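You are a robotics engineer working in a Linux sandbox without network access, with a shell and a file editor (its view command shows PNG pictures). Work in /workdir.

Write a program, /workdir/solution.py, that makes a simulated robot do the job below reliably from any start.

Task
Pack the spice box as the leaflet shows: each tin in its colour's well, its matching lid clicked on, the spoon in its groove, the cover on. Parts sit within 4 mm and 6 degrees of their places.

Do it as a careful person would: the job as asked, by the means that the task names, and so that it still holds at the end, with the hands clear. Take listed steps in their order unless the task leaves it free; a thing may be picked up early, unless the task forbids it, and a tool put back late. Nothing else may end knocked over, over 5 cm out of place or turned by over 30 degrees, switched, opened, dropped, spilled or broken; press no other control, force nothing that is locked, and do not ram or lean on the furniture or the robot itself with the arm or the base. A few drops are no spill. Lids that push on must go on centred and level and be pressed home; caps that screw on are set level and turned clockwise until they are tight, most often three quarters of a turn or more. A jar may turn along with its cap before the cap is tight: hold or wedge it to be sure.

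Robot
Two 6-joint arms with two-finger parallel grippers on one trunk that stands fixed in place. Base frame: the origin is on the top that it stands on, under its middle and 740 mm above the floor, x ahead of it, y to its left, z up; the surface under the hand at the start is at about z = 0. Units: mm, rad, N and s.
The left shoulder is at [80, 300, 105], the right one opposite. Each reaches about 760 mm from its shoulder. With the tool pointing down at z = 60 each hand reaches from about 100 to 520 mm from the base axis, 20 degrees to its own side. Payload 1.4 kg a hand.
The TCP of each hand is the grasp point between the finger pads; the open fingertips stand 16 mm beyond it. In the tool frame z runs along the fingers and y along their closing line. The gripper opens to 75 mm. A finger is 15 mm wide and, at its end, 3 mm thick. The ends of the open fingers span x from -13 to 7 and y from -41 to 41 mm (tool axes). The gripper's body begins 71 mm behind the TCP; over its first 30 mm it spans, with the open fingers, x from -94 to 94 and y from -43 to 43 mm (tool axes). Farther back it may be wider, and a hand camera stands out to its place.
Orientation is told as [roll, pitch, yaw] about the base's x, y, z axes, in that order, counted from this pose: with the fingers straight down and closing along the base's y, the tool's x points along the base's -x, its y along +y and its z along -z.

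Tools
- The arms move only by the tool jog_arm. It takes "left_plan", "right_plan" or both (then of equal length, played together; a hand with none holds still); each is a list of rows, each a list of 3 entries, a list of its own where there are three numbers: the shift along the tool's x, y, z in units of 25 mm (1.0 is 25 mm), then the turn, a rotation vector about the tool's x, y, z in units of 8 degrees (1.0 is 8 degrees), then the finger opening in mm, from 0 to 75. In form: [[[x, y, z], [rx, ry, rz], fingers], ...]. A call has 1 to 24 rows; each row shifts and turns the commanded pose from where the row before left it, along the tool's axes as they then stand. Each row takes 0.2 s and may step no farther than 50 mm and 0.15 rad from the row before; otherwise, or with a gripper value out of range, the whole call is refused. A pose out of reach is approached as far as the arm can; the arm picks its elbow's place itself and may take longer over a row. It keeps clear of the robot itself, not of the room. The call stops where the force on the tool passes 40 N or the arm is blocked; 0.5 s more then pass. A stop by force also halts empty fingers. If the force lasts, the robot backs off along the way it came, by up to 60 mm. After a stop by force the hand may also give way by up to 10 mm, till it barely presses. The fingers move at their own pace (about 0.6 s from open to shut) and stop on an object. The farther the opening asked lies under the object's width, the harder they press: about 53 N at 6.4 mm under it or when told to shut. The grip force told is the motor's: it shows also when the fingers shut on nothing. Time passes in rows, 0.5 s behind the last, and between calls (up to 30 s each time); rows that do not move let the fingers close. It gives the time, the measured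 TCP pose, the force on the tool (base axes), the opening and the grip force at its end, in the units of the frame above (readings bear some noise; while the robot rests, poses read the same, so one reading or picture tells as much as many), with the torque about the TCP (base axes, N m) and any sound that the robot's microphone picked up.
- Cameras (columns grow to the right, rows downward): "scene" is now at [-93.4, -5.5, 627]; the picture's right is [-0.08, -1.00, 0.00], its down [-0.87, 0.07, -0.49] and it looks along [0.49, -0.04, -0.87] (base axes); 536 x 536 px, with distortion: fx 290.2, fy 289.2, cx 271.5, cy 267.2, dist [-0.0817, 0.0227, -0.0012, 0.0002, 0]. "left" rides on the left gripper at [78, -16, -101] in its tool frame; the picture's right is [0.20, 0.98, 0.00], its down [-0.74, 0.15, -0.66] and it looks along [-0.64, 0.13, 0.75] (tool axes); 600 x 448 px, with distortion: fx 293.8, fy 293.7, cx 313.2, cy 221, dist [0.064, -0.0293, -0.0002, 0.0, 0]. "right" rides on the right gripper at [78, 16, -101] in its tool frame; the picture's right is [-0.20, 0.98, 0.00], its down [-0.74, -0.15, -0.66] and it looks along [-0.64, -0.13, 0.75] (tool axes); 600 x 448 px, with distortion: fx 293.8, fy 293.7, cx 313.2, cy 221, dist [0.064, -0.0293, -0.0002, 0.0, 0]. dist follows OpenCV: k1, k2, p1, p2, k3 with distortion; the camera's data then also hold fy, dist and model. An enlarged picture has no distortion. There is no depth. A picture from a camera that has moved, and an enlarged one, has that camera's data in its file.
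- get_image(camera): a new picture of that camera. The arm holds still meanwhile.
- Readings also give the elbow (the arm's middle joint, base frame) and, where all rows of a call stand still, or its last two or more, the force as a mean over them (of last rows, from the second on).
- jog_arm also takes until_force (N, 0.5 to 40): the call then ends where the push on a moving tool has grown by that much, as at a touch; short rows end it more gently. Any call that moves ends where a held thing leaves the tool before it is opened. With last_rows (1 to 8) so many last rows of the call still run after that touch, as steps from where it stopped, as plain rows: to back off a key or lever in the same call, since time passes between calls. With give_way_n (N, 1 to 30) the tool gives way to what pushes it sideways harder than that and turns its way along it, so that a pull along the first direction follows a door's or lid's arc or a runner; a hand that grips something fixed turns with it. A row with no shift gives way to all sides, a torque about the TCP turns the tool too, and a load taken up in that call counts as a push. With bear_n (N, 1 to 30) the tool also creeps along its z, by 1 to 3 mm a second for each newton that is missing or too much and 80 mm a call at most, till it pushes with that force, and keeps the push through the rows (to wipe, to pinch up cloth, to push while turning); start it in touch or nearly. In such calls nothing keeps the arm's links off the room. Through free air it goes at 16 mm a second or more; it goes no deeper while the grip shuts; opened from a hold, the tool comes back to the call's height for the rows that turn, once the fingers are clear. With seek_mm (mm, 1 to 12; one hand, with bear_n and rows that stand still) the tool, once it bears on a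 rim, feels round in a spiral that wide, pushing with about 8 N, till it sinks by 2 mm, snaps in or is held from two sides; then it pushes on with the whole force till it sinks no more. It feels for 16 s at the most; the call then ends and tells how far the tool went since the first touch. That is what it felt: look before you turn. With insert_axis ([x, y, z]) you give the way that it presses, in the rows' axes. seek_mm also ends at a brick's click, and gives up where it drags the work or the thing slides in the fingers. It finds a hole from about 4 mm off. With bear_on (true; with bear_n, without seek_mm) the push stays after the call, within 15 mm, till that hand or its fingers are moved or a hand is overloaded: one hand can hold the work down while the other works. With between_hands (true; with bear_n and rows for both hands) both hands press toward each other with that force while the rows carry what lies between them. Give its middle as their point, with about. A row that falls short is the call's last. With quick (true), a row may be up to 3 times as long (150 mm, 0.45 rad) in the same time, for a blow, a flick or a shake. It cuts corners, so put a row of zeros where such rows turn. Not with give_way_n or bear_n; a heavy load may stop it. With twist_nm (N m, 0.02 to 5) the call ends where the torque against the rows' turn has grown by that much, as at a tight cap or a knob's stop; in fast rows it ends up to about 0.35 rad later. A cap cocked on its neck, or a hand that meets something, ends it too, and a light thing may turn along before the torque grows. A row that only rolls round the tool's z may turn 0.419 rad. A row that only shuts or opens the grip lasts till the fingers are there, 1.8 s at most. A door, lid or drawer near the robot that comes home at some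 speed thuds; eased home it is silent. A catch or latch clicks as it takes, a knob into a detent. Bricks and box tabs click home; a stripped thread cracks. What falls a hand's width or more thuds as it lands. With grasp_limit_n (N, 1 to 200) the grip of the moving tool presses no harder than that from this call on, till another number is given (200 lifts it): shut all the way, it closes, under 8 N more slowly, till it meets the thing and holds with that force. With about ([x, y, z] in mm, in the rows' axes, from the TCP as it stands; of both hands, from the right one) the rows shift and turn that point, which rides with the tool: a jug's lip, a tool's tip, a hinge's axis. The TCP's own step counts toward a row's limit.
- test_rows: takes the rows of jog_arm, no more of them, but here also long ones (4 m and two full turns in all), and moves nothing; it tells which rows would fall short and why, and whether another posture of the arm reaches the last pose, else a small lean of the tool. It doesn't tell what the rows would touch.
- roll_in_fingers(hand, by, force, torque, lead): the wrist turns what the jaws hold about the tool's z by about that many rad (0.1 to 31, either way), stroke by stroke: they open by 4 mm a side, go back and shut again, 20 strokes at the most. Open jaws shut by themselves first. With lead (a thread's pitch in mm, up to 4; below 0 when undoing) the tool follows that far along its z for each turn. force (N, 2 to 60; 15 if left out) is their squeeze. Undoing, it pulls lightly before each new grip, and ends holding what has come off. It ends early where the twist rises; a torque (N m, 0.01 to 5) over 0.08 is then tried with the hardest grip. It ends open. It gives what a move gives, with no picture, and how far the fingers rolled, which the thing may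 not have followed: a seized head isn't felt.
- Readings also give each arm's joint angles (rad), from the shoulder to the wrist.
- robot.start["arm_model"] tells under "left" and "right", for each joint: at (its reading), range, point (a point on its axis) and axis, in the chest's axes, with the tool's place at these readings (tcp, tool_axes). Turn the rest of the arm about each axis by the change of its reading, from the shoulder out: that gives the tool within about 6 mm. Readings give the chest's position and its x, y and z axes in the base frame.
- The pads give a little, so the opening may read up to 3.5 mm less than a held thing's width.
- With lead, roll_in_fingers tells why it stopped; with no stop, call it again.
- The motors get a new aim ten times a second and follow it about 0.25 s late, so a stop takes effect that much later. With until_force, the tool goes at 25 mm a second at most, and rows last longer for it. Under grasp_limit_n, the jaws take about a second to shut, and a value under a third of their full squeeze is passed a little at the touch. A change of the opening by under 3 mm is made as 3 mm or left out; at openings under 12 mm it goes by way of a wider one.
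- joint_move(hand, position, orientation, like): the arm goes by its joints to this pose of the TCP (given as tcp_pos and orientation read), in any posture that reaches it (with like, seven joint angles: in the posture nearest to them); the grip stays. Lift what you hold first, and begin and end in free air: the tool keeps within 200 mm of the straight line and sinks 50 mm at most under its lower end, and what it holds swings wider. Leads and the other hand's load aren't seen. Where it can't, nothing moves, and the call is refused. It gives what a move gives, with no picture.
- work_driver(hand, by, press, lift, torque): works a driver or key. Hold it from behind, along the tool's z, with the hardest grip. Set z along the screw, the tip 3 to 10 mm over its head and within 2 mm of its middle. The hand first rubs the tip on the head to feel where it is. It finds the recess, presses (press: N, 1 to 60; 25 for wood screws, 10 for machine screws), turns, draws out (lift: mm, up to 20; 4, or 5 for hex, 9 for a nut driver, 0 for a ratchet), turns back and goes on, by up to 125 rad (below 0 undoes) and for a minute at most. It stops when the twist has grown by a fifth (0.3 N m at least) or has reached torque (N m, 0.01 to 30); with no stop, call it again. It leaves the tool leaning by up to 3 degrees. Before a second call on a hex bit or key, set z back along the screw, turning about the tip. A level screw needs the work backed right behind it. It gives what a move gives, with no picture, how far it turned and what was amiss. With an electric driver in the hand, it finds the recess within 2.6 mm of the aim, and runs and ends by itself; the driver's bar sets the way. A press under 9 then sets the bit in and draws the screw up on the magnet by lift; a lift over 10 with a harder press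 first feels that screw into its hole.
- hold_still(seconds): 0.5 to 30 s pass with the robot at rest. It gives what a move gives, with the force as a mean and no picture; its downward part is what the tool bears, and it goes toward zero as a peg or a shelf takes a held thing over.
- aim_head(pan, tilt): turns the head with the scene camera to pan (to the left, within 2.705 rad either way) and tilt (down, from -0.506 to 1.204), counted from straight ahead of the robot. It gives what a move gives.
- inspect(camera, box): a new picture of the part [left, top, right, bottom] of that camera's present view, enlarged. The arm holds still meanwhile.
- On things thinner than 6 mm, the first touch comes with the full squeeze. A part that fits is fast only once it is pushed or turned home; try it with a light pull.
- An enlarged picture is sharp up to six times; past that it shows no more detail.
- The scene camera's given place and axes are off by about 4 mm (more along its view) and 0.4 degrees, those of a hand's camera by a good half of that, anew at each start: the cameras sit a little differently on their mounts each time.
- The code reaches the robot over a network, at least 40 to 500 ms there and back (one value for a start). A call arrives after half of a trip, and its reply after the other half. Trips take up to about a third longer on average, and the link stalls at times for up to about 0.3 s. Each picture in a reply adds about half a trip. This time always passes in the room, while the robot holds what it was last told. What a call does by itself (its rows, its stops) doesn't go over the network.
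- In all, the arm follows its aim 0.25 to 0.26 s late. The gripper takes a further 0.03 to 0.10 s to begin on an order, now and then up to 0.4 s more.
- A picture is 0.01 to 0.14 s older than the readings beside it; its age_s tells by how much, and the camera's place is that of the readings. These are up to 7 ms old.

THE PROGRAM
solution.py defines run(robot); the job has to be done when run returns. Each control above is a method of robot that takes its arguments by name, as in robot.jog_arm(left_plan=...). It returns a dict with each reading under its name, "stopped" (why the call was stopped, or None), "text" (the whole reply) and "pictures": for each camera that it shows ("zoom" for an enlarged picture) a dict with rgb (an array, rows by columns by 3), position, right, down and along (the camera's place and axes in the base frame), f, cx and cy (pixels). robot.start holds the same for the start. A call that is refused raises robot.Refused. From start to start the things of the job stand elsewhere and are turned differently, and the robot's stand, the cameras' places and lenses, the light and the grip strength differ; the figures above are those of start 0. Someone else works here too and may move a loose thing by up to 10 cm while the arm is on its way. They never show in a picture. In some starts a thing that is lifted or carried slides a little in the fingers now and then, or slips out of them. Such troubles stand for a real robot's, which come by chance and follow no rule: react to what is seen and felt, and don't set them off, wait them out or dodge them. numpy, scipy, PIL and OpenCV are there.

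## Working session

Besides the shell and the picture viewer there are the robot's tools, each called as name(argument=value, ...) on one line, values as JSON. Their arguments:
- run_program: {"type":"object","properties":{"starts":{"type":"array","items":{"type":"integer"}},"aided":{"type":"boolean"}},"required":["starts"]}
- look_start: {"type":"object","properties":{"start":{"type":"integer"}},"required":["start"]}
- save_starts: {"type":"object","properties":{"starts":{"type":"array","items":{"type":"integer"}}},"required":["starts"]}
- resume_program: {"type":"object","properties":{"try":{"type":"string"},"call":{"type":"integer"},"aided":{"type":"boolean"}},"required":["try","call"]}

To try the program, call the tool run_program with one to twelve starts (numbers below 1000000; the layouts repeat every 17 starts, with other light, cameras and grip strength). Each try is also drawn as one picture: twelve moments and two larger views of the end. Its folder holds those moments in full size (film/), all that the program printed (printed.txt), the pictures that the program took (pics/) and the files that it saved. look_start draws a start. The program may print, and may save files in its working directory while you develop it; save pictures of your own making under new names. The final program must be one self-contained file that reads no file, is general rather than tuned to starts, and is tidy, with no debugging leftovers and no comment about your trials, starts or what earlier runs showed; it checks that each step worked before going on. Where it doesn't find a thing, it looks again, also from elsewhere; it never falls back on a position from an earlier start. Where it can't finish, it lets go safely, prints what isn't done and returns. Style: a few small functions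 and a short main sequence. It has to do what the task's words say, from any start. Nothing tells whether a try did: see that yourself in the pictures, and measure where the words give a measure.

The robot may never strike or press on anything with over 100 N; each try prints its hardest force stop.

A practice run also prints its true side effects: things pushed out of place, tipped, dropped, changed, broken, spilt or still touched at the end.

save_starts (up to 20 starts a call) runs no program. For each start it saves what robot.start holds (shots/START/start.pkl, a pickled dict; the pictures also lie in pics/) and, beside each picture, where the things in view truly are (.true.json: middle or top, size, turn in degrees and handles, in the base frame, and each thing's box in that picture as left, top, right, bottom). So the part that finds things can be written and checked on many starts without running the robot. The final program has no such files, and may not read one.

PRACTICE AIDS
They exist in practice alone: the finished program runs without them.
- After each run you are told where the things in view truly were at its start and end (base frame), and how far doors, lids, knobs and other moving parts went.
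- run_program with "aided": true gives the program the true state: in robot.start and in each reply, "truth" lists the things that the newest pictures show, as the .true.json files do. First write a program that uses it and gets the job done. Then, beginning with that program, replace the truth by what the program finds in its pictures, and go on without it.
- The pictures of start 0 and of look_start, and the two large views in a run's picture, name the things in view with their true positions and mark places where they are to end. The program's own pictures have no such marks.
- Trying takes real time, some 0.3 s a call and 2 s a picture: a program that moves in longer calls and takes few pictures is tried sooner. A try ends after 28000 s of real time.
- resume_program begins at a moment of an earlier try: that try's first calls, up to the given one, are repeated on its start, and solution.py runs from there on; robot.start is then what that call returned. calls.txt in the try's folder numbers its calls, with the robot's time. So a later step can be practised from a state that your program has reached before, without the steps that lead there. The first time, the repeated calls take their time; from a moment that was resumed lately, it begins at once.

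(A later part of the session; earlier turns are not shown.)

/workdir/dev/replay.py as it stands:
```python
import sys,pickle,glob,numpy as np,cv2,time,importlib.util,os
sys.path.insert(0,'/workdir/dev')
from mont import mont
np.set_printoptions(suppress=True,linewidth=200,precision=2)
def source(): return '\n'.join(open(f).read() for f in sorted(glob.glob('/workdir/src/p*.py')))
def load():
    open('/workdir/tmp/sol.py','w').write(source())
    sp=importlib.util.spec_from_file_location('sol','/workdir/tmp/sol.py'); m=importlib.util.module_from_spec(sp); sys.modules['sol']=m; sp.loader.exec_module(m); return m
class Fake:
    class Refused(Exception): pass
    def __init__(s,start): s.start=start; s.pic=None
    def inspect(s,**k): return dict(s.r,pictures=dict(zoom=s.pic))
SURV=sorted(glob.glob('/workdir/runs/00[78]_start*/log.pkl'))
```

```bash
cd /workdir && cat src/p5*
```

```text
# ---------------------------------------------------------------- the job

# Where each hand goes to look over the table: position, yaw and lean. It waits at the last.
LOOKOUTS = {
    "left": [((170, 130, 180), -58, 5), ((100, 140, 140), -25, 0), ((330, 200, 170), -20, 10), ((340, 110, 170), 0, 15),
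             ((400, 150, 150), -60, 20), ((500, 270, 140), 10, 20), ((470, 380, 140), 20, 20), ((230, 320, 160), 55, 10),
             ((300, 330, 200), 5, 10)],
    "right": [((150, -170, 180), 55, 5), ((150, -140, 160), 10, 10), ((330, -20, 160), 15, 15), ((340, 40, 160), 50, 20),
              ((420, 20, 150), 60, 30), ((300, -200, 180), 30, 10), ((500, -320, 140), -55, 30), ((300, -410, 160), -60, 10),
              ((210, -310, 140), -55, 10), ((300, -310, 200), 0, 10)],
}
HOVER = 45


class Bench:
    """The arms and all that is known to stand on the table."""

    def __init__(self, robot):
        self.arms = self.left, self.right = Arm(robot, "left"), Arm(robot, "right")
        self.busy, self.table, self.lost_box = None, None, False
        self.posts = [Post(np.zeros(3), 60, 600)] + [Post(arm.points[0], 45, 250) for arm in self.arms]
        self.box, self.cover, self.leaflet = Box(), Cover(), Leaflet("leaflet")
        self.parts = [kind(colour) for row in ROWS for kind in (Tin, Lid) for colour in row] + [Spoon(), self.cover]

    def others(self, *these):
        return [thing for thing in [self.leaflet, self.box, *self.parts] if thing.pose is not None and thing not in these]

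    def around(self, thing, place):
        """What stands round a thing at this place, but not what it rests in."""
        return [other for other in self.others(thing) + self.posts if other.distance(position(place)) > 3]

    # ---- moving

    def route(self, arm, goal):
        """Poses that lead to goal, just high enough to pass over everything, with the arm drawn in if need be."""
        points = arm.outline(max(arm.width, arm.grip))
        if arm.load:
            points = np.r_[points, loop(arm.load.solids(arm.hold)[0][:16], 12)[:, :3]]
        best, most = None, -np.inf
        for height, reach in product(range(60, 230, 10), (np.inf, 400)):
            way = arm.swing(arm.over(arm.pose, height), arm.over(goal, height), reach)
            swept = np.array([carry(pose, points) for pose in way])
            room = min([15] + [thing.distance(swept).min() for thing in self.others(arm.load)])
            if room > most + 1:
                best, most = way, room
            if most > 14:
                break
        return best + [goal]

    def travel(self, arm, goal):
        self.clear_for(arm)
        arm.anchor()
        arrived = arm.move(*self.route(arm, goal))
        if arm.load:
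            self.check_hold(arm)
        if not arrived:
            raise Trouble(f"the {arm.side} arm was stopped on its way")

    def clear_for(self, arm):
        """Send the other arm to where it waits."""
        if self.busy not in (None, arm):
            self.travel(self.busy, hand_pose(*LOOKOUTS[self.busy.side][-1]))
        self.busy = arm

    def usable(self, arm, thing, place, hands, opening, costs=0):
        """Numbers of those hand poses round the thing at place that are free and in reach, the roomiest and easiest first."""
        outline = arm.outline(opening)
        points = np.array([carry(hand, outline) for hand in hands])
        around = self.around(thing, place)
        room = np.min([other.distance(points).min(1) for other in around], axis=0)
        sights = np.array([line(position(hand @ arm.mount), position(place) + UP * thing.pinch / 2, 15)[:, :3] for hand in hands])
        blind = np.min([other.distance(sights).min(1) for other in around], axis=0) < 0
        easiest = [hand_pose(position(hand), np.degrees(heading(position(hand) - arm.points[0])), 20) for hand in hands]
        strain = np.array([abs(gap(easy, hand)[5]) for easy, hand in zip(easiest, hands)])
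        for k in np.argsort(8 * strain + 6 * blind + costs - np.minimum(room, 14)):
            if room[k] > 1 and strain[k] < 1.8 and arm.posture(raised(hands[k], HOVER))[1] and arm.posture(hands[k])[1]:
                yield k

    def landings(self, arm, thing, hold, goals):
        """Poses in which the arm can set the thing down, goal by goal."""
        for goal in goals:
            poses = [goal @ upright((0, 0, 0), spin) for spin in np.radians(thing.spins)]
            yield from (poses[k] for k in self.usable(arm, thing, goal, [pose @ inv(hold) for pose in poses], thing.width + thing.slack))

    def passable(self, arm, hand):
        """Whether the arm gets to this pose without meeting the robot, and with some room to spare."""
        self.clear_for(arm)
        around = [frame(shift) @ hand for shift in arc(10, -5, 4)[:, :3]]
        return arm.allows(self.route(arm, raised(hand, HOVER)) + around + [raised(hand, HOVER + 15)])

    def plan(self, arm, thing, leans, goals):
        """A hand pose for taking the thing so that it can be brought to one of the goals, and its pose in that hand."""
        arm.grip = thing.opening
        for lean in leans:
            hands, holds = zip(*[(thing.pose @ hand, hold) for hand, hold in thing.grasps(lean)])
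            askew = np.array([norm(gap(thing.pose, hand @ hold)[3:]) for hand, hold in zip(hands, holds)])
            for k in islice(self.usable(arm, thing, thing.pose, hands, thing.opening, 30 * askew), 10):
                if next(self.landings(arm, thing, holds[k], goals), None) is not None and self.passable(arm, hands[k]):
                    return arm, hands[k], holds[k]
        return None

    def free_places(self, thing):
        """Bare places on the table that both arms reach, the roomiest first."""
        yaw = heading(self.box.pose[:3, 0])
        places = [upright(spot, yaw) for spot in block(range(200, 340, 20), range(-160, 100, 20), self.table[:1, 2])]
        points = np.array([loop(thing.solids(place)[0][:16], 12)[:, :3] for place in places])
        room = np.min([other.distance(points).min(1) for other in self.others(thing) + self.posts], axis=0)
        far = np.array([max(arm.radius(place) for arm in self.arms) for place in places])
        return [places[k] for k in np.argsort(0.2 * far - np.minimum(room, 45))[:5] if room[k] > 10]

    # ---- finding

    def vacant(self, spots, height, room):
        """Those spots over which there is this much room at this height."""
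        for other in self.others():
            spots = spots[other.distance(spots + UP * height) > room]
        return spots

    def spot(self, views, things, middle=0, radius=np.inf):
        """Find things that stand on the table. Where two claim one place, the better match has it."""
        for thing in things:
            thing.pose = None
        spots = self.vacant(self.table[norm(self.table - middle, axis=1) < radius], 0, 8)
        finds = []
        for view in views:
            view.hide([big.solids(big.pose)[0] for big in (self.box, self.cover) if big.pose is not None], 0)
            finds += [find(view, thing, spots, thing.turns) for thing in things]
            view.maps.clear()
        finds = [one for one in finds if one.score > one.thing.doubt / 2]

        def support(one):
            agreeing = [other for other in finds if other.thing is one.thing and norm(position(other.pose - one.pose)) < 15]
            return sum(other.score for other in agreeing) / one.thing.doubt, one.score

        for one in sorted(finds, key=support, reverse=True):
            free = all(rival.distance(position(one.pose)) > 8 for rival in things if rival.pose is not None)
            if one.thing.pose is None and support(one)[0] > 1 and free:
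                one.thing.pose = one.pose

    def tour(self):
        """Pictures from all lookouts, each with the arm that took it and its joint angles."""
        shots = []
        for arm in self.arms:
            arm.anchor()
            arm.move(raised(arm.pose, 40))
        for arm in self.arms:
            arm.grip = 75
            for lookout in LOOKOUTS[arm.side]:
                self.travel(arm, hand_pose(*lookout))
                shots.append((arm, arm.look(), arm.joints))
        return shots

    def survey(self):
        """Look over the whole table, calibrate both arms on the box, and find the parts."""
        shots = self.tour()
        best = max((find_box(view, self.box, upright(position(view.pose) * [1, 1, 0])) for _, view, _ in shots), key=lambda one: one.count)
        fits = [find_box(view, self.box, level(best.pose)) for _, view, _ in shots]
        sightings = [(*shot, found.pose) for shot, found in zip(shots, fits) if found.share > 0.8 and found.count > 250]
        if {arm for arm, *_ in sightings} != set(self.arms):
            raise Trouble("the box is not to be seen")
        self.box.pose = calibrate(self.arms, sightings)
        self.table = block(range(30, 740, 4), range(-520, 520, 4), [self.box.pose[2, 3]])
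        for arm, view, joints in shots:
            view.pose = arm.forward(joints + arm.offsets)[0] @ arm.mount
        views = [view for _, view, _ in shots]
        self.leaflet.pose = find_leaflet(views, self.leaflet, block(range(300, 740, 12), range(-300, 520, 12), self.table[:1, 2]))
        for things in ([self.cover], self.parts[:-1]):
            self.spot(views, things)

    def spot_dropped(self, views, thing):
        """Find a part that may have come to rest anywhere, at any tilt: also on the box, in it, or on the cover."""
        tops = [carry(big.pose, block(range(-130, 131, 4), range(-112, 113, 4), [big.shape[0][3] - 4]))
                for big in (self.box, self.cover) if big.pose is not None]
        spots = self.vacant(np.vstack([self.table, *tops]), thing.middle, thing.middle * 0.7 - 3)
        seats = carry(self.box.pose, [(x, y, thing.seat[2, 3] + z) for x, y in (*WELLS.values(), thing.seat[:2, 3]) for z in (0, 4, 8)])
        finds = [find(view, thing, *choice) for view in views for choice in ((np.r_[spots, seats], thing.turns), (spots, thing.tumbles))]
        finds = [settle(views, thing, one.pose) for one in sorted(finds, key=lambda one: -one.score)[:16] if one.score > 0]
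        if finds:
            thing.pose = max(finds, key=lambda one: one.score).pose

    def search(self, thing):
        views = [view for _, view, _ in self.tour()]
        if thing.dropped:
            self.spot_dropped(views, thing)
        else:
            self.spot(views, [thing])
        if thing.pose is None:
            raise Trouble(f"the {thing.name} is not to be seen")

    def place_box(self, pose):
        self.box.pose = pose
        for part in self.box.contents:
            part.pose = pose @ part.seat

    def sight_box(self, view):
        """Measure from close by where the box stands."""
        found = refit(view, self.box, level(self.box.pose), (3, 3, 2, 0.3, 0.3, 0.5))
        if found.share < 0.5:
            self.lost_box = True
            raise Trouble("the box is not where it was")
        self.place_box(found.pose)

    def search_box(self):
        fits = [find_box(view, self.box, level(self.box.pose), (60, 60, 2, 0.3, 0.3, 15)) for _, view, _ in self.tour()]
        self.place_box(max(fits, key=lambda one: one.count * one.share ** 3).pose)
        self.lost_box = False

    # ---- handling

    def check_hold(self, arm):
        if abs(arm.width - arm.load.width) > 5:
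            lost, arm.load = arm.load, None
            lost.pose, lost.dropped = None, True
            raise Trouble(f"the {lost.name} is not in the fingers")

    def look_at_load(self, arm):
        """Measure how the load sits in the fingers; returns the picture with the load blanked out."""
        self.check_hold(arm)
        pose = arm.pose @ arm.hold
        view = arm.look(position(pose), arm.load.zoom)
        found = refit(view, arm.load, pose, (4, 4, 4, 4, 4, 3))
        arm.hold = inv(arm.pose) @ found.pose
        view.hide(arm.load.opaque(found.pose))
        return view

    def look_at(self, arm, thing):
        """Measure from close by where a thing stands."""
        view = arm.look(position(thing.pose), thing.zoom)
        sight = line(position(view.pose), position(thing.pose), 20)[:-3, :3]
        for other in self.around(thing, thing.pose):
            if other in self.parts and other.distance(sight).min() < 20:
                view.hide(other.opaque(other.pose))
        found = refit(view, thing, thing.pose, (5, 5, 4, 1.5, 1.5, 2))
        if found.share < 0.4 or found.share + 2 * showing(view, thing, found.pose) < 0.8:
            self.spot([arm.look()], [thing], position(thing.pose), 140)
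            raise Trouble(f"the {thing.name} is not where it was")
        thing.pose = found.pose

    def pick(self, arm, thing, hand, hold):
        grasp = inv(thing.handle) @ hand
        self.travel(arm, raised(hand, HOVER))
        for height in (25, 0, 0):
            self.look_at(arm, thing)
            goal = raised(thing.handle @ grasp, height)
            if height == 0 and norm(gap(arm.pose, goal)[:3]) < 2.5:
                break
            if not arm.move(goal, stride=15):
                raise Trouble(f"the fingers met something at the {thing.name}")
        arm.fingers(0)
        arm.load, arm.hold = thing, hold
        self.check_hold(arm)
        arm.move(raised(arm.pose, 25), stride=15)
        self.look_at_load(arm)

    def approach(self, arm, goals):
        """Bring the load over the first goal in reach, turned as suits the hand best; returns that pose."""
        for landing in self.landings(arm, arm.load, arm.hold, goals):
            if self.passable(arm, landing @ inv(arm.hold)):
                self.travel(arm, raised(landing, HOVER) @ inv(arm.hold))
                return landing
        raise Trouble(f"the {arm.load.name} can't be brought to its place")

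    def let_go(self, arm):
        self.check_hold(arm)
        thing, arm.load = arm.load, None
        thing.pose = level(arm.pose @ arm.hold)
        arm.move(arm.pose, touch=True)
        arm.fingers(arm.width + thing.slack)
        if arm.width < arm.grip - 2:  # wedged against the box, which would come along
            arm.fingers(arm.width - 3)
        arm.move(raised(arm.pose, HOVER), stride=15)

    def set_down(self, arm):
        """Put the load on a free place or, failing that, back where it was."""
        place = self.approach(arm, self.free_places(arm.load) + [arm.load.pose])
        self.look_at_load(arm)
        arm.move(raised(place, 12) @ inv(arm.hold), stride=15)
        arm.move(raised(place, -8) @ inv(arm.hold), stride=4, touch=True)
        self.let_go(arm)

    def line_up(self, arm, seat):
        """Steer the load by sight to just over its seat in the box."""
        for height in (15, 6, 5, 5):
            self.sight_box(self.look_at_load(arm))
            goal = raised(self.box.pose @ seat, arm.load.depth + height)
            miss = gap(arm.pose @ arm.hold, goal)
            if norm(miss[:2]) < 1.5 and abs(miss[2]) < 4:
                break
            arm.move(goal @ inv(arm.hold), stride=15)

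    def press_home(self, arm, seat):
        """Lower the load into its seat and tell whether it is home. A lid is pressed until it clicks."""
        def sunk():
            return gap(seat, arm.pose @ arm.hold)[2] < 4.5

        arm.heard = ""
        arm.move(raised(seat, -3) @ inv(arm.hold), stride=4, touch=True)
        for force in arm.load.pushes:
            if "snap" in arm.heard or force > 20 and not sunk() or not arm.press(force):
                break
        arm.move(arm.pose, touch=True)
        return "snap" in arm.heard if isinstance(arm.load, Lid) else sunk()

    def seat(self, arm):
        """Put the load into the box, in up to three attempts."""
        thing = arm.load
        seat = inv(self.box.pose) @ self.approach(arm, [self.box.pose @ thing.seat])
        for _ in range(3):
            self.line_up(arm, seat)
            if self.press_home(arm, self.box.pose @ seat):
                self.let_go(arm)
                return self.confirm(arm, thing, seat)
            arm.move(raised(self.box.pose @ seat, thing.depth + 15) @ inv(arm.hold), stride=10)
            arm.anchor()
        raise Trouble(f"the {thing.name} does not go home")

    def confirm(self, arm, thing, seat):
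        """Check by sight that the part lies in its seat. A lid's click is proof enough."""
        thing.packed = True
        if not isinstance(thing, Lid):
            view = arm.look(position(thing.pose), thing.zoom)
            found = refit(view, thing, self.box.pose @ seat, (2, 2, 2, 2, 2, 2))
            view.hide(thing.opaque(found.pose))
            miss = gap(refit(view, self.box, self.box.pose, (2, 2, 2, 0.3, 0.3, 0.5)).pose @ seat, found.pose)
            if found.share < 0.4 or norm(miss[:2]) > thing.play or miss[2] > 6 or norm(miss[3:]) > 0.09:
                thing.pose, thing.packed, thing.dropped = found.pose, False, True
                raise Trouble(f"the {thing.name} does not lie in its seat")
        self.box.contents.append(thing)

    def recover(self):
        """Put down whatever a hand still holds."""
        for arm in self.arms:
            if arm.load:
                arm.move(raised(arm.pose, 25), stride=15)
                self.set_down(arm)

    def advance(self, thing):
        """Bring a part to its seat or, if the left arm can't, to a place from where it can."""
        if self.lost_box:
            self.search_box()
        if thing.pose is None:
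            self.search(thing)
        direct = self.plan(self.left, thing, thing.leans, [self.box.pose @ thing.seat])
        nearest = min(self.arms, key=lambda arm: arm.radius(thing.pose))
        plan = direct or self.plan(nearest, thing, (*thing.leans, 35, 0, 40, -10, 45, -20, 50), self.free_places(thing))
        if plan is None:
            thing.pose = None
            raise Trouble(f"no hand can take the {thing.name}")
        arm, hand, hold = plan
        self.pick(arm, thing, hand, hold)
        if direct:
            self.seat(arm)
        else:
            self.set_down(arm)

    def pack(self, thing):
        for _ in range(8):
            try:
                self.recover()
                self.advance(thing)
            except Trouble as trouble:
                print(f"Trying again: {trouble}.")
            if thing.packed:
                return
        raise Trouble(f"the {thing.name} could not be packed")

    def withdraw(self):
        """Leave the hands empty and clear of the table."""
        for step in (self.recover, self.recover, partial(self.clear_for, None)):
            with suppress(Trouble):
                step()


def run(robot):
    bench = Bench(robot)
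    try:
        bench.survey()
        for part in bench.parts:
            bench.pack(part)
    except (Trouble, robot.Refused) as trouble:
        print(f"Giving up: {trouble}.")
    bench.withdraw()
    missing = [part.name for part in bench.parts if not part.packed]
    print("Not packed: " + ", ".join(missing) if missing else "The spice box is packed.")
```

```bash
cd /workdir && for f in p1_base p2_models p3_vision p4_arm p5_task; do diff src_v5/$f.py src/$f.py; done; cat tmp/tb.py; cat dev/tail.py; cat dev/ed.py
```

```text
58a59,70
> def nudges(steps):
>     """The poses that rows of shift and rotation vector stand for."""
>     poses = np.tile(np.eye(4), (len(steps), 1, 1))
>     poses[:, :3, :3], poses[:, :3, 3] = Rotation.from_rotvec(steps[:, 3:]).as_matrix(), steps[:, :3]
>     return poses
> 
> 
> def tipped(point, yaw, roll):
>     """A roll and then a yaw about a point; angles in degrees."""
>     return frame(point, Rotation.from_euler("xz", [roll, yaw], degrees=True).as_matrix()) @ frame(-point)
> 
> 
38c38,40
<     turns = [0]  # the turns at which it looks different, in degrees
---
>     middle = 0  # the height of its middle
>     turns = [(0, 0)]  # the yaws and rolls, in degrees, at which it looks different as it stands
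>     tumbles = []  # and as it may lie after a fall
109a112
>     middle, tumbles = 20, list(product(range(0, 360, 20), (25, 50, 75, 90)))
117c120,122
<         model = {self.colour + " spice": arc(21, 40, 48), self.name: arc(21, 35.1, 12, -60, 60)}
---
>         model = {self.name: arc(22, 40, 16, 105, 255)}
>         if eye[2] > 55:
>             model = {self.colour + " spice": arc(21, 40, 48), self.name: arc(21, 35.1, 12, -60, 60)}
127a133
>     middle, tumbles = 8, list(product(range(0, 360, 30), (20, 45)))
141c147,148
<     shape, turns, yaws, leans = [(51, 9, 9, 19)], range(0, 360, 6), [0], (35, 40, 45)
---
>     shape, turns, yaws, leans = [(51, 9, 9, 19)], list(product(range(0, 360, 6), [0])), [0], (35, 40, 45)
>     middle, tumbles = 9, list(product(range(0, 360, 8), (-90, 90)))
157,158c164,165
<     shape, turns, leans = [(121, 104, 2, 55), (13, 13, 13, 80)], range(0, 180, 3), (20, 25, 15)
<     spins, marks = [0, 180], [(0, 0, 80)]
---
>     shape, turns, leans = [(121, 104, 2, 55), (13, 13, 13, 80)], list(product(range(0, 180, 3), [0])), (20, 25, 15)
>     middle, spins, marks = 28, [0, 180], [(0, 0, 80)]
150a151,156
> def glimpse(view, thing, typical, poses, width):
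>     """The same, but roughly and for many poses at which it looks as at a typical one."""
>     model = thing.model(carry(inv(typical), position(view.pose)))
>     return contrast(view, {paint: edges[::2] for paint, edges in model.items()}, poses, width)
> 
> 
159,161c165
<         poses = np.tile(np.eye(4), (len(steps), 1, 1))
<         poses[:, :3, :3], poses[:, :3, 3] = Rotation.from_rotvec(steps[:, 3:]).as_matrix(), steps[:, :3]
<         poses = guess @ poses
---
>         poses = guess @ nudges(steps)
177,181c181,184
< def find(view, thing, spots):
<     """The score and the pose of the thing's best fit among these spots on the table."""
<     facing = np.tile(np.eye(4), (len(spots), 1, 1))
<     facing[:, :3, 3], facing[:, :3, 0] = spots, unit((spots - view.pose[:3, 3]) * [1, 1, 0])
<     facing[:, :3, 1] = np.cross(UP, facing[:, :3, 0])
---
> def find(view, thing, spots, turns):
>     """The thing's best fit among these spots to stand on and these turns."""
>     spots = spots[norm(spots - position(view.pose), axis=1) < 420]
>     facing = nudges(np.c_[spots, np.outer(heading((spots - position(view.pose)).T), UP)])
184,196c187,209
<     if len(facing) == 0:
<         return 0, None
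<     trials = []
<     for angle in np.radians(thing.turns):
<         poses = facing @ upright((0, 0, 0), angle)
<         model = thing.model(carry(inv(poses[len(poses) // 2]), view.pose[:3, 3]))
<         scores = contrast(view, {paint: edges[::2] for paint, edges in model.items()}, poses, 4)
<         trials.append((scores.max(), poses[scores.argmax()]))
<     score, pose = max(trials, key=lambda trial: trial[0])
<     if score < thing.doubt / 2:
<         return 0, None
<     found = refit(view, thing, pose, (5, 5, 3, 1, 1, 3))
<     return showing(view, thing, found.pose) * found.share, found.pose
---
>     best = Find(thing, 0, None)
>     for angles in turns if len(facing) else ():
>         poses = facing @ tipped(UP * thing.middle, *angles)
>         scores = glimpse(view, thing, poses[len(poses) // 2], poses, 4)
>         if scores.max() > max(best.score, thing.doubt / 2):
>             best = Find(thing, scores.max(), poses[scores.argmax()])
>     if best.score == 0:
>         return best
>     found = refit(view, thing, best.pose, (5, 5, 3, 1, 1, 3))
>     return Find(thing, showing(view, thing, found.pose) * found.share, found.pose)
> 
> 
> def settle(views, thing, pose):
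>     """Search at random round a pose, at any tilt, for the one that all pictures together show best."""
>     random, middle = np.random.default_rng(0), frame(UP * thing.middle)
>     point = position(pose @ middle)
>     views = [view for view in views if sample(view.clear, view.project(point[None]))[0] and norm(point - position(view.pose)) < 420]
>     for size in (8, 6, 4, 3, 2, 1):
>         steps = np.r_[np.zeros((1, 6)), random.normal(size=(500, 6)) * size * [1, 1, 1, 0.03, 0.03, 0.01]]
>         poses = pose @ middle @ nudges(steps) @ inv(middle)
>         scores = sum(glimpse(view, thing, pose, poses, 2 + size / 2) for view in views) / (len(views) + 1)
>         pose = poses[np.argmax(scores)]
>     return Find(thing, np.max(scores), pose)
112a113,118
>     def vacant(self, spots, height, room):
>         """Those spots over which there is this much room at this height."""
>         for other in self.others():
>             spots = spots[other.distance(spots + UP * height) > room]
>         return spots
> 
114,115c120
<         """Find things in pictures. Where two claim one place, the better match has it."""
<         spots = self.table[norm(self.table - middle, axis=1) < radius]
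---
>         """Find things that stand on the table. Where two claim one place, the better match has it."""
118,119c123
<         for other in self.others():
<             spots = spots[other.distance(spots) > 8]
---
>         spots = self.vacant(self.table[norm(self.table - middle, axis=1) < radius], 0, 8)
122d125
<             finds += [Find(thing, *find(view, thing, self.ledges(thing))) for thing in things if thing.dropped]
124,125c127
<             near = spots[norm(spots - position(view.pose), axis=1) < 420]
<             finds += [Find(thing, *find(view, thing, near)) for thing in things]
---
>             finds += [find(view, thing, spots, thing.turns) for thing in things]
168,170c170,172
<     def ledges(self, thing):
<         """Spots off the table at which a dropped part may have come to rest: on the box, in it, or on the cover."""
<         tops = [carry(big.pose, block(range(-116, 117, 4), range(-100, 101, 4), [big.shape[0][3]]))
---
>     def spot_dropped(self, views, thing):
>         """Find a part that may have come to rest anywhere, at any tilt: also on the box, in it, or on the cover."""
>         tops = [carry(big.pose, block(range(-130, 131, 4), range(-112, 113, 4), [big.shape[0][3] - 4]))
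172,173c174,179
<         seats = [(x, y, thing.seat[2, 3] + z) for x, y in (*WELLS.values(), thing.seat[:2, 3]) for z in (0, 4, 8)]
<         return np.vstack([*tops, carry(self.box.pose, seats)])
---
>         spots = self.vacant(np.vstack([self.table, *tops]), thing.middle, thing.middle * 0.7 - 3)
>         seats = carry(self.box.pose, [(x, y, thing.seat[2, 3] + z) for x, y in (*WELLS.values(), thing.seat[:2, 3]) for z in (0, 4, 8)])
>         finds = [find(view, thing, *choice) for view in views for choice in ((np.r_[spots, seats], thing.turns), (spots, thing.tumbles))]
>         finds = [settle(views, thing, one.pose) for one in sorted(finds, key=lambda one: -one.score)[:16] if one.score > 0]
>         if finds:
>             thing.pose = max(finds, key=lambda one: one.score).pose
176c182,186
<         self.spot([view for _, view, _ in self.tour()], [thing])
---
>         views = [view for _, view, _ in self.tour()]
>         if thing.dropped:
>             self.spot_dropped(views, thing)
>         else:
>             self.spot(views, [thing])
import sys,re; sys.path.insert(0,'/workdir/dev')
from show import *
S=load(); globals().update({k:getattr(S,k) for k in dir(S) if not k.startswith('_') and k not in ('views','view','load','run')})
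st=pickle.load(open(sorted(glob.glob('/workdir/shots/*/start.pkl'))[0],'rb'))
class R: start=st
def cases(which):
    if which=='tumbled':
        for run in ['025_start100','025_start101','025_start102','025_start104','025_start105']:
            D=pickle.load(open(f'/workdir/runs/{run}/tumbled.pkl','rb')); names=[str(n) for n,_ in D['done']]
            for n in names: yield run,D['ids'],n,{k:(None if k in names else P) for k,P in D['poses'].items()},None
    else:
        for d in sorted(glob.glob('/workdir/runs/02[0-46-9]_*')):
            run=d.split('/')[-1]; O=open(d+'/out.txt').read().split('\n'); L=None
            for k,l in enumerate(O):
                m=re.search(r'TROUBLE the (.*) is not in the fingers',l)
                if not m: continue
                t0=float(l[:7].split()[0]); L=L or pickle.load(open(d+'/log.pkl','rb')); ids=[i for i,x in enumerate(L) if x['t']>t0 and x.get('who')=='tour'][:19]
                later=[f['pose'] for x in L[ids[-1]:] for f in x['fits'] if f['who']=='look_at' and f['name']==m[1] and f['share']>.8]
                yield run,ids,m[1],None,later[0] if later else None
def bench(run,ids,name,poses):
    _,L=views(run,S); B=Bench(R); B.box.pose=L[0]['box']; B.table=block(range(30,740,4),range(-520,520,4),[B.box.pose[2,3]])
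    vs=[view(S,L[i]) for i in ids]
    for v,i in zip(vs,ids): v.clear[:]=1; v.hide(carry(L[i]['hand'],finger_solids(L[i]['width'])))
    k=[p.name for p in B.parts].index(name)
    for j,p in enumerate(B.parts):
        p.pose=poses[p.name] if poses else B.box.pose@p.seat if j<k else L[0]['found'][p.name]
    t=B.parts[k]; t.pose=None; t.dropped=True
    return B,t,vs,L
if __name__=='__main__':
  ims=[]; got=[]; _s=S.settle; OUT={}
  def spy(*a): r=_s(*a); got.append(r); return r
  S.settle=spy
  for run,ids,n,poses,later in cases(sys.argv[1]):
    if not re.search(sys.argv[2],run+n): continue
    B,t,vs,L=bench(run,ids,n,poses); got.clear(); t0=time.time(); B.spot_dropped(vs,t); P=t.pose
    if P is None: print(run,n,'NONE'); continue
    sc=max(g.score for g in got); other=[g.score for g in got if norm(position(g.pose-P))>25]; OUT[run,n]=P
    print(run[:3],run[-3:],n,f"{sc:.2f} rival {max(other,default=0):.2f} mid",carry(P,UP*t.middle).round(),f"tilt {np.degrees(np.arccos(P[2,2])):.0f} {time.time()-t0:.0f}s",'' if later is None else f'err {norm(position(later-P)):.0f}',flush=True)
    v,i=max(zip(vs,ids),key=lambda a:showing(a[0],t,P))
    im=overlay(S,dict(L[i],pic=Lazy(L[i]['pic'])),[dict(model=t.model(carry(inv(P),position(v.pose))),pose=P,share=1)]); u=v.project(carry(P,UP*t.middle)); im=cv2.getRectSubPix(im,(130,130),tuple(map(float,u))); im=cv2.resize(im,(150,150)); cv2.putText(im,f"{run[-3:]} {n}",(2,14),0,.5,(255,255,255),1); ims.append(im)
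  mont(ims,f'/workdir/tmp/{sys.argv[1]}.png',8,1); pickle.dump(OUT,open(f'/workdir/tmp/{sys.argv[1]}.pkl','wb'))


# ======== development wrappers (not part of the final program)
import pickle as _pk, sys as _sys, traceback as _tb, time as _time
np.set_printoptions(suppress=True, linewidth=200, precision=1)
LOG = []
_OUT = open("out.txt", "w")
_T = [0.0, 0]
def say(*a):
    print(f"{_T[0]:6.1f} #{_T[1]}", *[f"{x:.2f}" if isinstance(x, float) else x for x in a], file=_OUT, flush=True)
class _Proxy:
    def __init__(s, r): s._r = r; s.start = r.start; s.Refused = r.Refused; s.truth = None
    def __getattr__(s, name):
        def call(**k):
            r = getattr(s._r, name)(**k); _T[1] += 1
            _T[0] = r.get("t", _T[0])
            if r.get("truth"): s.truth = r["truth"]
            odd = {a: b for a, b in r.items() if not a.startswith(("left_", "right_", "chest", "head", "left joints", "right joints")) and a not in ("text", "t", "pictures", "truth") and b is not None}
            if name == "test_rows":
                if "would fall short" in r["text"]: say("   > test_rows", r["text"][:150])
            elif "bear_n" in k: say("   > bear", k["bear_n"], k.get("seek_mm", ""), "F", r["left_wrist_force"], "M", r["left_moment"], "at", r["left_tcp_pos"], {a: b for a, b in odd.items()})
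            elif odd and name != "inspect": say("   >", name, {a: b for a, b in k.items() if "plan" not in a and a != "insert_axis"}, odd)
            return r
        return call
_vinit = View.__init__
def _vi(s, picture, pose, balance, *a, **k):
    _vinit(s, picture, pose, balance, *a, **k); s.id = len(LOG)
    LOG.append(dict(pic={a: b for a, b in picture.items() if a != "rgb"}, call=_T[1], pose=pose, balance=balance, t=_T[0], fits=[]))
View.__init__ = _vi
_look = Arm.look
def _lk(s, *a, **k):
    v = _look(s, *a, **k); LOG[v.id].update(clear=cv2.imencode(".png", np.uint8(v.clear))[1], side=s.side, joints=s.joints, hand=s.pose, width=s.width, who=_sys._getframe(1).f_code.co_name); return v
Arm.look = _lk
_refit = refit
def refit(view, thing, pose, spread, *a, **k):
    F = _refit(view, thing, pose, spread, *a, **k); who = _sys._getframe(1).f_code.co_name
    LOG[view.id]["pose"] = view.pose
    if who != "find" or showing(view, thing, F.pose) > .3:
        LOG[view.id]["fits"].append(dict(name=thing.name, who=who, model={p: np.float32(e) for p, e in thing.model(carry(inv(pose), view.pose[:3, 3])).items()}, prior=pose, spread=spread, pose=F.pose, share=F.share, count=F.count, clear=cv2.imencode(".png", np.uint8(view.clear))[1]))
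    if who not in ("find", "find_box"):
        g = gap(pose, F.pose); say("      fit", who, thing.name, f"v{view.id} {F.share:.2f}/{F.count} sc{showing(view, thing, F.pose):.2f}", "d", g[:3], np.degrees(g[3:]), "at", F.pose[:3, 3])
    return F
_move = Arm.move
MOVES = []
def _mv(s, *p, **k):
    r = _move(s, *p, **k); g = gap(p[-1], s.pose); MOVES.append((s.side, _T[0], *s.dbg, g, s.width, k, s.joints, np.r_[s.reply[s.side + '_wrist_force'], s.reply[s.side + '_moment']], _T[1]))
    say("      move", s.side[0], _sys._getframe(1).f_code.co_name, p[-1][:3, 3], "err", g[:3], np.degrees(g[3:]), "F", s.reply[s.side + "_wrist_force"], "w", s.width); return r
Arm.move = _mv
_press = Arm.press
def _pr(s, force):
    a = s.pose @ s.hold; r = _press(s, force); g = gap(a, s.pose @ s.hold)
    say("      press", force, "d", g[:3], np.degrees(g[3:]), "F", s.reply[s.side + "_wrist_force"], "w", s.width, s.heard); return r
Arm.press = _pr
def _ypl(P):
    e = Rotation.from_matrix(P[:3, :3] @ np.diag([-1, 1, -1])).as_euler("xyz", degrees=True); return f"yaw {e[2]:.0f} lean {-e[1]:.0f} roll {e[0]:.0f}"
def _wrap(name, before=None, after=None):
    f = getattr(Bench, name)
    def g(s, *a, **k):
        if before: before(s, *a, **k)
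        try: r = f(s, *a, **k)
        except Trouble as e:
            if name in ("advance", "recover"): say("TROUBLE", e)
            raise
        if after: after(s, *a, **k)
        return r
    setattr(Bench, name, g)
_wrap("advance", lambda s, t: say("== advance", t.name, None if t.pose is None else t.pose[:3, 3]))
_wrap("recover")
_wrap("search", lambda s, t: say("  SEARCH", t.name))
_wrap("pick", lambda s, arm, t, hand, hold: say("  pick", arm.side, t.name, hand[:3, 3], _ypl(hand)))
_wrap("seat", lambda s, arm: say("  seat", arm.load.name))
_wrap("press_home", lambda s, arm, seat: say("  press_home from", gap(seat, arm.pose @ arm.hold) * [1, 1, 1, 57, 57, 57]))
_wrap("set_down", lambda s, arm: say("  set_down", arm.load.name))
_wrap("let_go", lambda s, arm: say("  let_go", _ypl(arm.pose), "in box", (inv(s.box.pose @ arm.load.seat) @ arm.pose @ arm.hold)[:3, 3], "F", arm.reply[arm.side + "_wrist_force"]))
_wrap("spot", None, lambda s, v, ts, *a: say("   spot", *[f"{t.name}{None if t.pose is None else t.pose[:3, 3].round().astype(int)}" for t in ts]))
_wrap("survey", None, lambda s: LOG[0].update(box=s.box.pose, offsets=[a.offsets for a in s.arms], mounts=[a.mount for a in s.arms], found={t.name: t.pose for t in s.parts}) or say("box", s.box.pose[:3, 3], np.degrees(heading(s.box.pose[:3, 0])), *[np.degrees(a.offsets) for a in s.arms]))
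_run = run
def run(robot):
    try: _run(_Proxy(robot))
    except Exception: say(_tb.format_exc()); print("CRASH", _tb.format_exc()[-300:])
    _pk.dump(MOVES, open("moves.pkl", "wb")); _pk.dump(LOG, open("log.pkl", "wb"))
p1='src/p1_base.py'; p2='src/p2_models.py'; p3='src/p3_vision.py'; p4='src/p4_arm.py'; p5='src/p5_task.py'
def sub(f,a,b):
    s=open(f).read(); assert s.count(a)==1,(f,a,s.count(a)); open(f,'w').write(s.replace(a,b))
def cut(f,a,b,new):
    s=open(f).read(); i=s.index(a); j=s.index(b,i) if b else len(s); open(f,'w').write(s[:i]+new+s[j:])
```

```bash
cd /workdir && ls runs/025_start100 | head -20; cat dev/x_tumble.py; python - <<'E'
import pickle
for r in ['100','101','102','104','105']:
    D=pickle.load(open(f'runs/025_start{r}/tumbled.pkl','rb')); print(r,D.keys(),D['done'])
E
ls tmp/*.pkl; cat dev/show.py | head -60
```

```text
calls.txt
film
film.png
log.pkl
moves.pkl
out.txt
pics
printed.txt
solution.py
tumbled.pkl


# experiment: tumble some parts, then take the tour's pictures
import os as _os
def run(robot):
    rng = np.random.default_rng(int(_os.getcwd().split("start")[-1]))
    s = Bench(robot); s.survey(); by = {t.name: t for t in s.parts}; arm = s.left
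    tins = list(rng.permutation(["red tin", "yellow tin", "green tin", "purple tin", "blue tin"]))
    names = ["brown tin", *tins[:2], *rng.permutation(["red lid", "white lid", "black lid", "yellow lid", "blue lid"])[:2], "spoon"]
    sites = list(rng.permutation(5)); done = []
    for name in names:
        t = by[name]
        try:
            plan = s.plan(arm, t, (*t.leans, 35, 40), s.free_places(t))
            if plan is None: continue
            s.pick(*plan[:1], t, *plan[1:])
            if name == "spoon":
                place = s.approach(arm, s.free_places(t))
                goal = raised(place, 25) @ frame(rotation=turn([rng.choice([-1, 1]) * 0.95, 0, 0]))
            else:
                out = rng.uniform(1, 7) if "tin" in name else rng.uniform(2, 12)
                a = rng.uniform(0, 6.28); well = np.array(WELLS["white"]) + (out + 10) * np.array([np.cos(a), np.sin(a)])
                x, y = [(-114 - out, -50), (-114 - out, 50), (-50, 97 + out), (30, -97 - out), well][sites.pop()]
                place = s.approach(arm, [s.box.pose @ upright((x, y, 30))])
                goal = raised(place, 14)
            arm.move(goal @ inv(arm.hold)); t.pose = level(goal); t.pose[2, 3] = 0; arm.load = None
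            arm.fingers(arm.width + 14); arm.move(raised(arm.pose, 50)); done.append((name, t.pose)); say("DROPPED", name, t.pose[:3, 3])
        except Trouble as e:
            say("TROUBLE", e)
            if arm.load: s.recover()
    shots = s.tour()
    _pk.dump(dict(ids=[v.id for _, v, _ in shots], done=done, poses={t.name: t.pose for t in s.parts}, box=s.box.pose, leaflet=s.leaflet.pose, truth=robot.truth), open("tumbled.pkl", "wb"))
100 dict_keys(['ids', 'done', 'poses', 'box', 'leaflet', 'truth']) [('brown tin', array([[ 9.97212939e-01,  7.46080056e-02,  0.00000000e+00,
         3.39654748e+02],
       [-7.46080056e-02,  9.97212939e-01,  0.00000000e+00,
         1.98767806e+02],
       [ 0.00000000e+00,  0.00000000e+00,  1.00000000e+00,
         0.00000000e+00],
       [ 0.00000000e+00,  0.00000000e+00,  0.00000000e+00,
         1.00000000e+00]])), (np.str_('yellow tin'), array([[  0.90090946,  -0.43400707,   0.        , 265.07650108],
       [  0.43400707,   0.90090946,   0.        , 152.07292531],
       [  0.        ,   0.        ,   1.        ,   0.        ],
       [  0.        ,   0.        ,   0.        ,   1.        ]])), (np.str_('green tin'), array([[ 9.69105665e-01,  2.46645919e-01,  0.00000000e+00,
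         3.85430452e+02],
       [-2.46645919e-01,  9.69105665e-01,  0.00000000e+00,
         8.57302147e+01],
       [ 0.00000000e+00,  0.00000000e+00,  1.00000000e+00,
         0.00000000e+00],
       [ 0.00000000e+00,  0.00000000e+00,  0.00000000e+00,
         1.00000000e+00]])), (np.str_('black lid'), array([[ 9.95017919e-01, -9.96962421e-02,  0.00000000e+00,
         2.56507297e+02],
       [ 9.96962421e-02,  9.95017919e-01,  0.00000000e+00,
         5.24346603e+01],
       [ 0.00000000e+00,  0.00000000e+00,  1.00000000e+00,
         0.00000000e+00],
       [ 0.00000000e+00,  0.00000000e+00,  0.00000000e+00,
         1.00000000e+00]])), (np.str_('blue lid'), array([[ 9.69105665e-01,  2.46645919e-01,  0.00000000e+00,
         4.03676943e+02],
       [-2.46645919e-01,  9.69105665e-01,  0.00000000e+00,
        -1.76985501e+01],
       [ 0.00000000e+00,  0.00000000e+00,  1.00000000e+00,
         0.00000000e+00],
       [ 0.00000000e+00,  0.00000000e+00,  0.00000000e+00,
         1.00000000e+00]])), ('spoon', array([[ 9.97212939e-01,  7.46080056e-02,  0.00000000e+00,
         2.40000000e+02],
       [-7.46080056e-02,  9.97212939e-01,  0.00000000e+00,
        -6.00000000e+01],
       [ 0.00000000e+00,  0.00000000e+00,  1.00000000e+00,
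         0.00000000e+00],
       [ 0.00000000e+00,  0.00000000e+00,  0.00000000e+00,
         1.00000000e+00]]))]
101 dict_keys(['ids', 'done', 'poses', 'box', 'leaflet', 'truth']) [('brown tin', array([[ 9.82356816e-01,  1.87016271e-01,  0.00000000e+00,
         4.22546637e+02],
       [-1.87016271e-01,  9.82356816e-01,  0.00000000e+00,
         1.26649355e+02],
       [ 0.00000000e+00,  0.00000000e+00,  1.00000000e+00,
         0.00000000e+00],
       [ 0.00000000e+00,  0.00000000e+00,  0.00000000e+00,
         1.00000000e+00]])), (np.str_('yellow tin'), array([[ 9.82356816e-01,  1.87016271e-01,  0.00000000e+00,
         2.83493375e+02],
       [-1.87016271e-01,  9.82356816e-01,  0.00000000e+00,
         1.61918938e+02],
       [ 0.00000000e+00,  0.00000000e+00,  1.00000000e+00,
         0.00000000e+00],
       [ 0.00000000e+00,  0.00000000e+00,  0.00000000e+00,
         1.00000000e+00]])), (np.str_('red tin'), array([[ 9.82356816e-01,  1.87016271e-01,  0.00000000e+00,
         4.31255125e+02],
       [-1.87016271e-01,  9.82356816e-01,  0.00000000e+00,
         9.07204402e+00],
       [ 0.00000000e+00,  0.00000000e+00,  1.00000000e+00,
         0.00000000e+00],
       [ 0.00000000e+00,  0.00000000e+00,  0.00000000e+00,
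         1.00000000e+00]])), (np.str_('black lid'), array([[ 9.82356816e-01,  1.87016271e-01,  0.00000000e+00,
         2.77021950e+02],
       [-1.87016271e-01,  9.82356816e-01,  0.00000000e+00,
         6.19976168e+01],
       [ 0.00000000e+00,  0.00000000e+00,  1.00000000e+00,
         0.00000000e+00],
       [ 0.00000000e+00,  0.00000000e+00,  0.00000000e+00,
         1.00000000e+00]])), (np.str_('yellow lid'), array([[ 9.82356816e-01,  1.87016271e-01,  0.00000000e+00,
         3.54033120e+02],
       [-1.87016271e-01,  9.82356816e-01,  0.00000000e+00,
         2.13868940e+02],
       [ 0.00000000e+00,  0.00000000e+00,  1.00000000e+00,
         0.00000000e+00],
       [ 0.00000000e+00,  0.00000000e+00,  0.00000000e+00,
         1.00000000e+00]])), ('spoon', array([[ 9.99907801e-01,  1.35790367e-02,  0.00000000e+00,
         2.40000000e+02],
       [-1.35790367e-02,  9.99907801e-01,  0.00000000e+00,
        -8.00000000e+01],
       [ 0.00000000e+00,  0.00000000e+00,  1.00000000e+00,
         0.00000000e+00],
       [ 0.00000000e+00,  0.00000000e+00,  0.00000000e+00,
         1.00000000e+00]]))]
102 dict_keys(['ids', 'done', 'poses', 'box', 'leaflet', 'truth']) [('brown tin', array([[ 9.98541037e-01, -5.39981243e-02,  0.00000000e+00,
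         2.66177835e+02],
       [ 5.39981243e-02,  9.98541037e-01,  0.00000000e+00,
         1.61588468e+02],
       [ 0.00000000e+00,  0.00000000e+00,  1.00000000e+00,
         0.00000000e+00],
       [ 0.00000000e+00,  0.00000000e+00,  0.00000000e+00,
         1.00000000e+00]])), (np.str_('green tin'), array([[  0.8917273 ,   0.45257311,   0.        , 398.14783568],
       [ -0.45257311,   0.8917273 ,   0.        ,  -4.13820447],
       [  0.        ,   0.        ,   1.        ,   0.        ],
       [  0.        ,   0.        ,   0.        ,   1.        ]])), (np.str_('red tin'), array([[  0.91983412,  -0.39230753,   0.        , 342.9430705 ],
       [  0.39230753,   0.91983412,   0.        , 205.35056877],
       [  0.        ,   0.        ,   1.        ,   0.        ],
       [  0.        ,   0.        ,   0.        ,   1.        ]])), (np.str_('white lid'), array([[ 9.92744278e-01,  1.20244748e-01,  0.00000000e+00,
         4.18074623e+02],
       [-1.20244748e-01,  9.92744278e-01,  0.00000000e+00,
         9.19997444e+01],
       [ 0.00000000e+00,  0.00000000e+00,  1.00000000e+00,
         0.00000000e+00],
       [ 0.00000000e+00,  0.00000000e+00,  0.00000000e+00,
         1.00000000e+00]])), (np.str_('blue lid'), array([[  0.95677447,   0.29083092,   0.        , 249.92507233],
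       [ -0.29083092,   0.95677447,   0.        ,  62.82636962],
       [  0.        ,   0.        ,   1.        ,   0.        ],
       [  0.        ,   0.        ,   0.        ,   1.        ]])), ('spoon', array([[ 9.92744278e-01,  1.20244748e-01,  0.00000000e+00,
         2.20000000e+02],
       [-1.20244748e-01,  9.92744278e-01,  0.00000000e+00,
        -4.00000000e+01],
       [ 0.00000000e+00,  0.00000000e+00,  1.00000000e+00,
         0.00000000e+00],
       [ 0.00000000e+00,  0.00000000e+00,  0.00000000e+00,
         1.00000000e+00]]))]
104 dict_keys(['ids', 'done', 'poses', 'box', 'leaflet', 'truth']) [('brown tin', array([[ 9.49027036e-01, -3.15194677e-01,  0.00000000e+00,
         3.72283327e+02],
       [ 3.15194677e-01,  9.49027036e-01,  0.00000000e+00,
         1.95594782e+02],
       [ 0.00000000e+00,  0.00000000e+00,  1.00000000e+00,
         0.00000000e+00],
       [ 0.00000000e+00,  0.00000000e+00,  0.00000000e+00,
         1.00000000e+00]])), (np.str_('red tin'), array([[ 9.79475839e-01,  2.01561605e-01,  0.00000000e+00,
         4.09638675e+02],
       [-2.01561605e-01,  9.79475839e-01,  0.00000000e+00,
        -1.97773872e+01],
       [ 0.00000000e+00,  0.00000000e+00,  1.00000000e+00,
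         0.00000000e+00],
       [ 0.00000000e+00,  0.00000000e+00,  0.00000000e+00,
         1.00000000e+00]])), (np.str_('purple tin'), array([[ 9.79475839e-01,  2.01561605e-01,  0.00000000e+00,
         4.15269030e+02],
       [-2.01561605e-01,  9.79475839e-01,  0.00000000e+00,
         6.96469613e+01],
       [ 0.00000000e+00,  0.00000000e+00,  1.00000000e+00,
         0.00000000e+00],
       [ 0.00000000e+00,  0.00000000e+00,  0.00000000e+00,
         1.00000000e+00]])), (np.str_('white lid'), array([[ 9.89342817e-01, -1.45604913e-01,  0.00000000e+00,
         2.89382409e+02],
       [ 1.45604913e-01,  9.89342817e-01,  0.00000000e+00,
         1.61119546e+02],
       [ 0.00000000e+00,  0.00000000e+00,  1.00000000e+00,
         0.00000000e+00],
       [ 0.00000000e+00,  0.00000000e+00,  0.00000000e+00,
         1.00000000e+00]])), (np.str_('blue lid'), array([[ 9.79475839e-01,  2.01561605e-01,  0.00000000e+00,
         2.72570919e+02],
       [-2.01561605e-01,  9.79475839e-01,  0.00000000e+00,
         6.24837468e+01],
       [ 0.00000000e+00,  0.00000000e+00,  1.00000000e+00,
         0.00000000e+00],
       [ 0.00000000e+00,  0.00000000e+00,  0.00000000e+00,
         1.00000000e+00]])), ('spoon', array([[ 9.79475839e-01,  2.01561605e-01,  0.00000000e+00,
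         2.20000000e+02],
       [-2.01561605e-01,  9.79475839e-01,  0.00000000e+00,
        -4.00000000e+01],
       [ 0.00000000e+00,  0.00000000e+00,  1.00000000e+00,
         0.00000000e+00],
       [ 0.00000000e+00,  0.00000000e+00,  0.00000000e+00,
         1.00000000e+00]]))]
105 dict_keys(['ids', 'done', 'poses', 'box', 'leaflet', 'truth']) [('brown tin', array([[ 9.99371712e-01, -3.54426340e-02,  0.00000000e+00,
         4.21055407e+02],
       [ 3.54426340e-02,  9.99371712e-01,  0.00000000e+00,
         9.31063919e+00],
       [ 0.00000000e+00,  0.00000000e+00,  1.00000000e+00,
         0.00000000e+00],
       [ 0.00000000e+00,  0.00000000e+00,  0.00000000e+00,
         1.00000000e+00]])), (np.str_('red tin'), array([[  0.78831742,   0.61526875,   0.        , 272.7151362 ],
       [ -0.61526875,   0.78831742,   0.        ,  56.4847628 ],
       [  0.        ,   0.        ,   1.        ,   0.        ],
       [  0.        ,   0.        ,   0.        ,   1.        ]])), (np.str_('yellow tin'), array([[  0.46895606,  -0.8832215 ,   0.        , 333.90079106],
       [  0.8832215 ,   0.46895606,   0.        , 209.83565472],
       [  0.        ,   0.        ,   1.        ,   0.        ],
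       [  0.        ,   0.        ,   0.        ,   1.        ]])), (np.str_('white lid'), array([[  0.88318394,   0.46902679,   0.        , 391.16882641],
       [ -0.46902679,   0.88318394,   0.        , 100.64851241],
       [  0.        ,   0.        ,   1.        ,   0.        ],
       [  0.        ,   0.        ,   0.        ,   1.        ]])), ('spoon', array([[ 9.99371712e-01, -3.54426340e-02,  0.00000000e+00,
         2.00000000e+02],
       [ 3.54426340e-02,  9.99371712e-01,  0.00000000e+00,
        -4.00000000e+01],
       [ 0.00000000e+00,  0.00000000e+00,  1.00000000e+00,
         0.00000000e+00],
       [ 0.00000000e+00,  0.00000000e+00,  0.00000000e+00,
         1.00000000e+00]]))]
tmp/boxfits.pkl
tmp/det.pkl
tmp/slips.pkl
tmp/surv.pkl
tmp/true_003_0.pkl
tmp/true_003_14.pkl
tmp/true_003_8.pkl
tmp/tumbled.pkl
# show.py run ids... : overlays of logged fits
import sys; sys.path.insert(0,'/workdir/dev')
from replay import *
class Lazy(dict):
    def __missing__(s,k): return cv2.imread(s['file'])[...,::-1].copy()
def views(run,S=None):
    S=S or load(); d=sorted(glob.glob(f'/workdir/runs/{run}*'))[0]; out=pickle.load(open(d+'/log.pkl','rb'))
    files=sorted(glob.glob(d+'/pics/*_zoom.png'),key=lambda f:int(os.path.basename(f).split('_')[0])); calls=sorted({l['call'] for l in out})
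    for l in out: l['pic']=Lazy(l['pic'],file=files[calls.index(l['call'])-len(calls)])
    return S,out
def view(S,l):
    v=S.View(l['pic'],l['pose'],l['balance'])
    if 'clear' in l: v.clear=np.float32(cv2.imdecode(l['clear'],0))
    return v
def overlay(S,l,fits=None):
    v=S.View(l['pic'],l['pose'],l['balance']); im=l['pic']['rgb']
    for f in (l['fits'] if fits is None else fits):
        for p,e in f['model'].items():
            for u in v.outline(e,f['pose'])[0]: cv2.circle(im,tuple(np.clip(u,-999,999).round().astype(int)),1,(0,255,0) if f['share']>.5 else (255,0,255),-1)
    return im
if __name__=='__main__':
    S=load(); ims=[]; L=None
    for a in sys.argv[1:]:
        if '_' in a: L=views(a,S)[1]; continue
        if a.startswith('t'): t=float(a[1:]); i=int(np.argmin([abs(l['t']-t)-1e-6*k for k,l in enumerate(L)]))
        else: i=int(a)
        im=overlay(S,L[i]); cv2.putText(im,f"{i} t{L[i]['t']:.0f}",(4,20),0,.7,(255,255,255),2); ims.append(im)
    n=len(ims); mont(ims,'/workdir/tmp/a.png',min(n,2) if n in(1,2,4) else 3 if n<=9 else 4,1 if n<=4 else .8 if n<=9 else .65)
```

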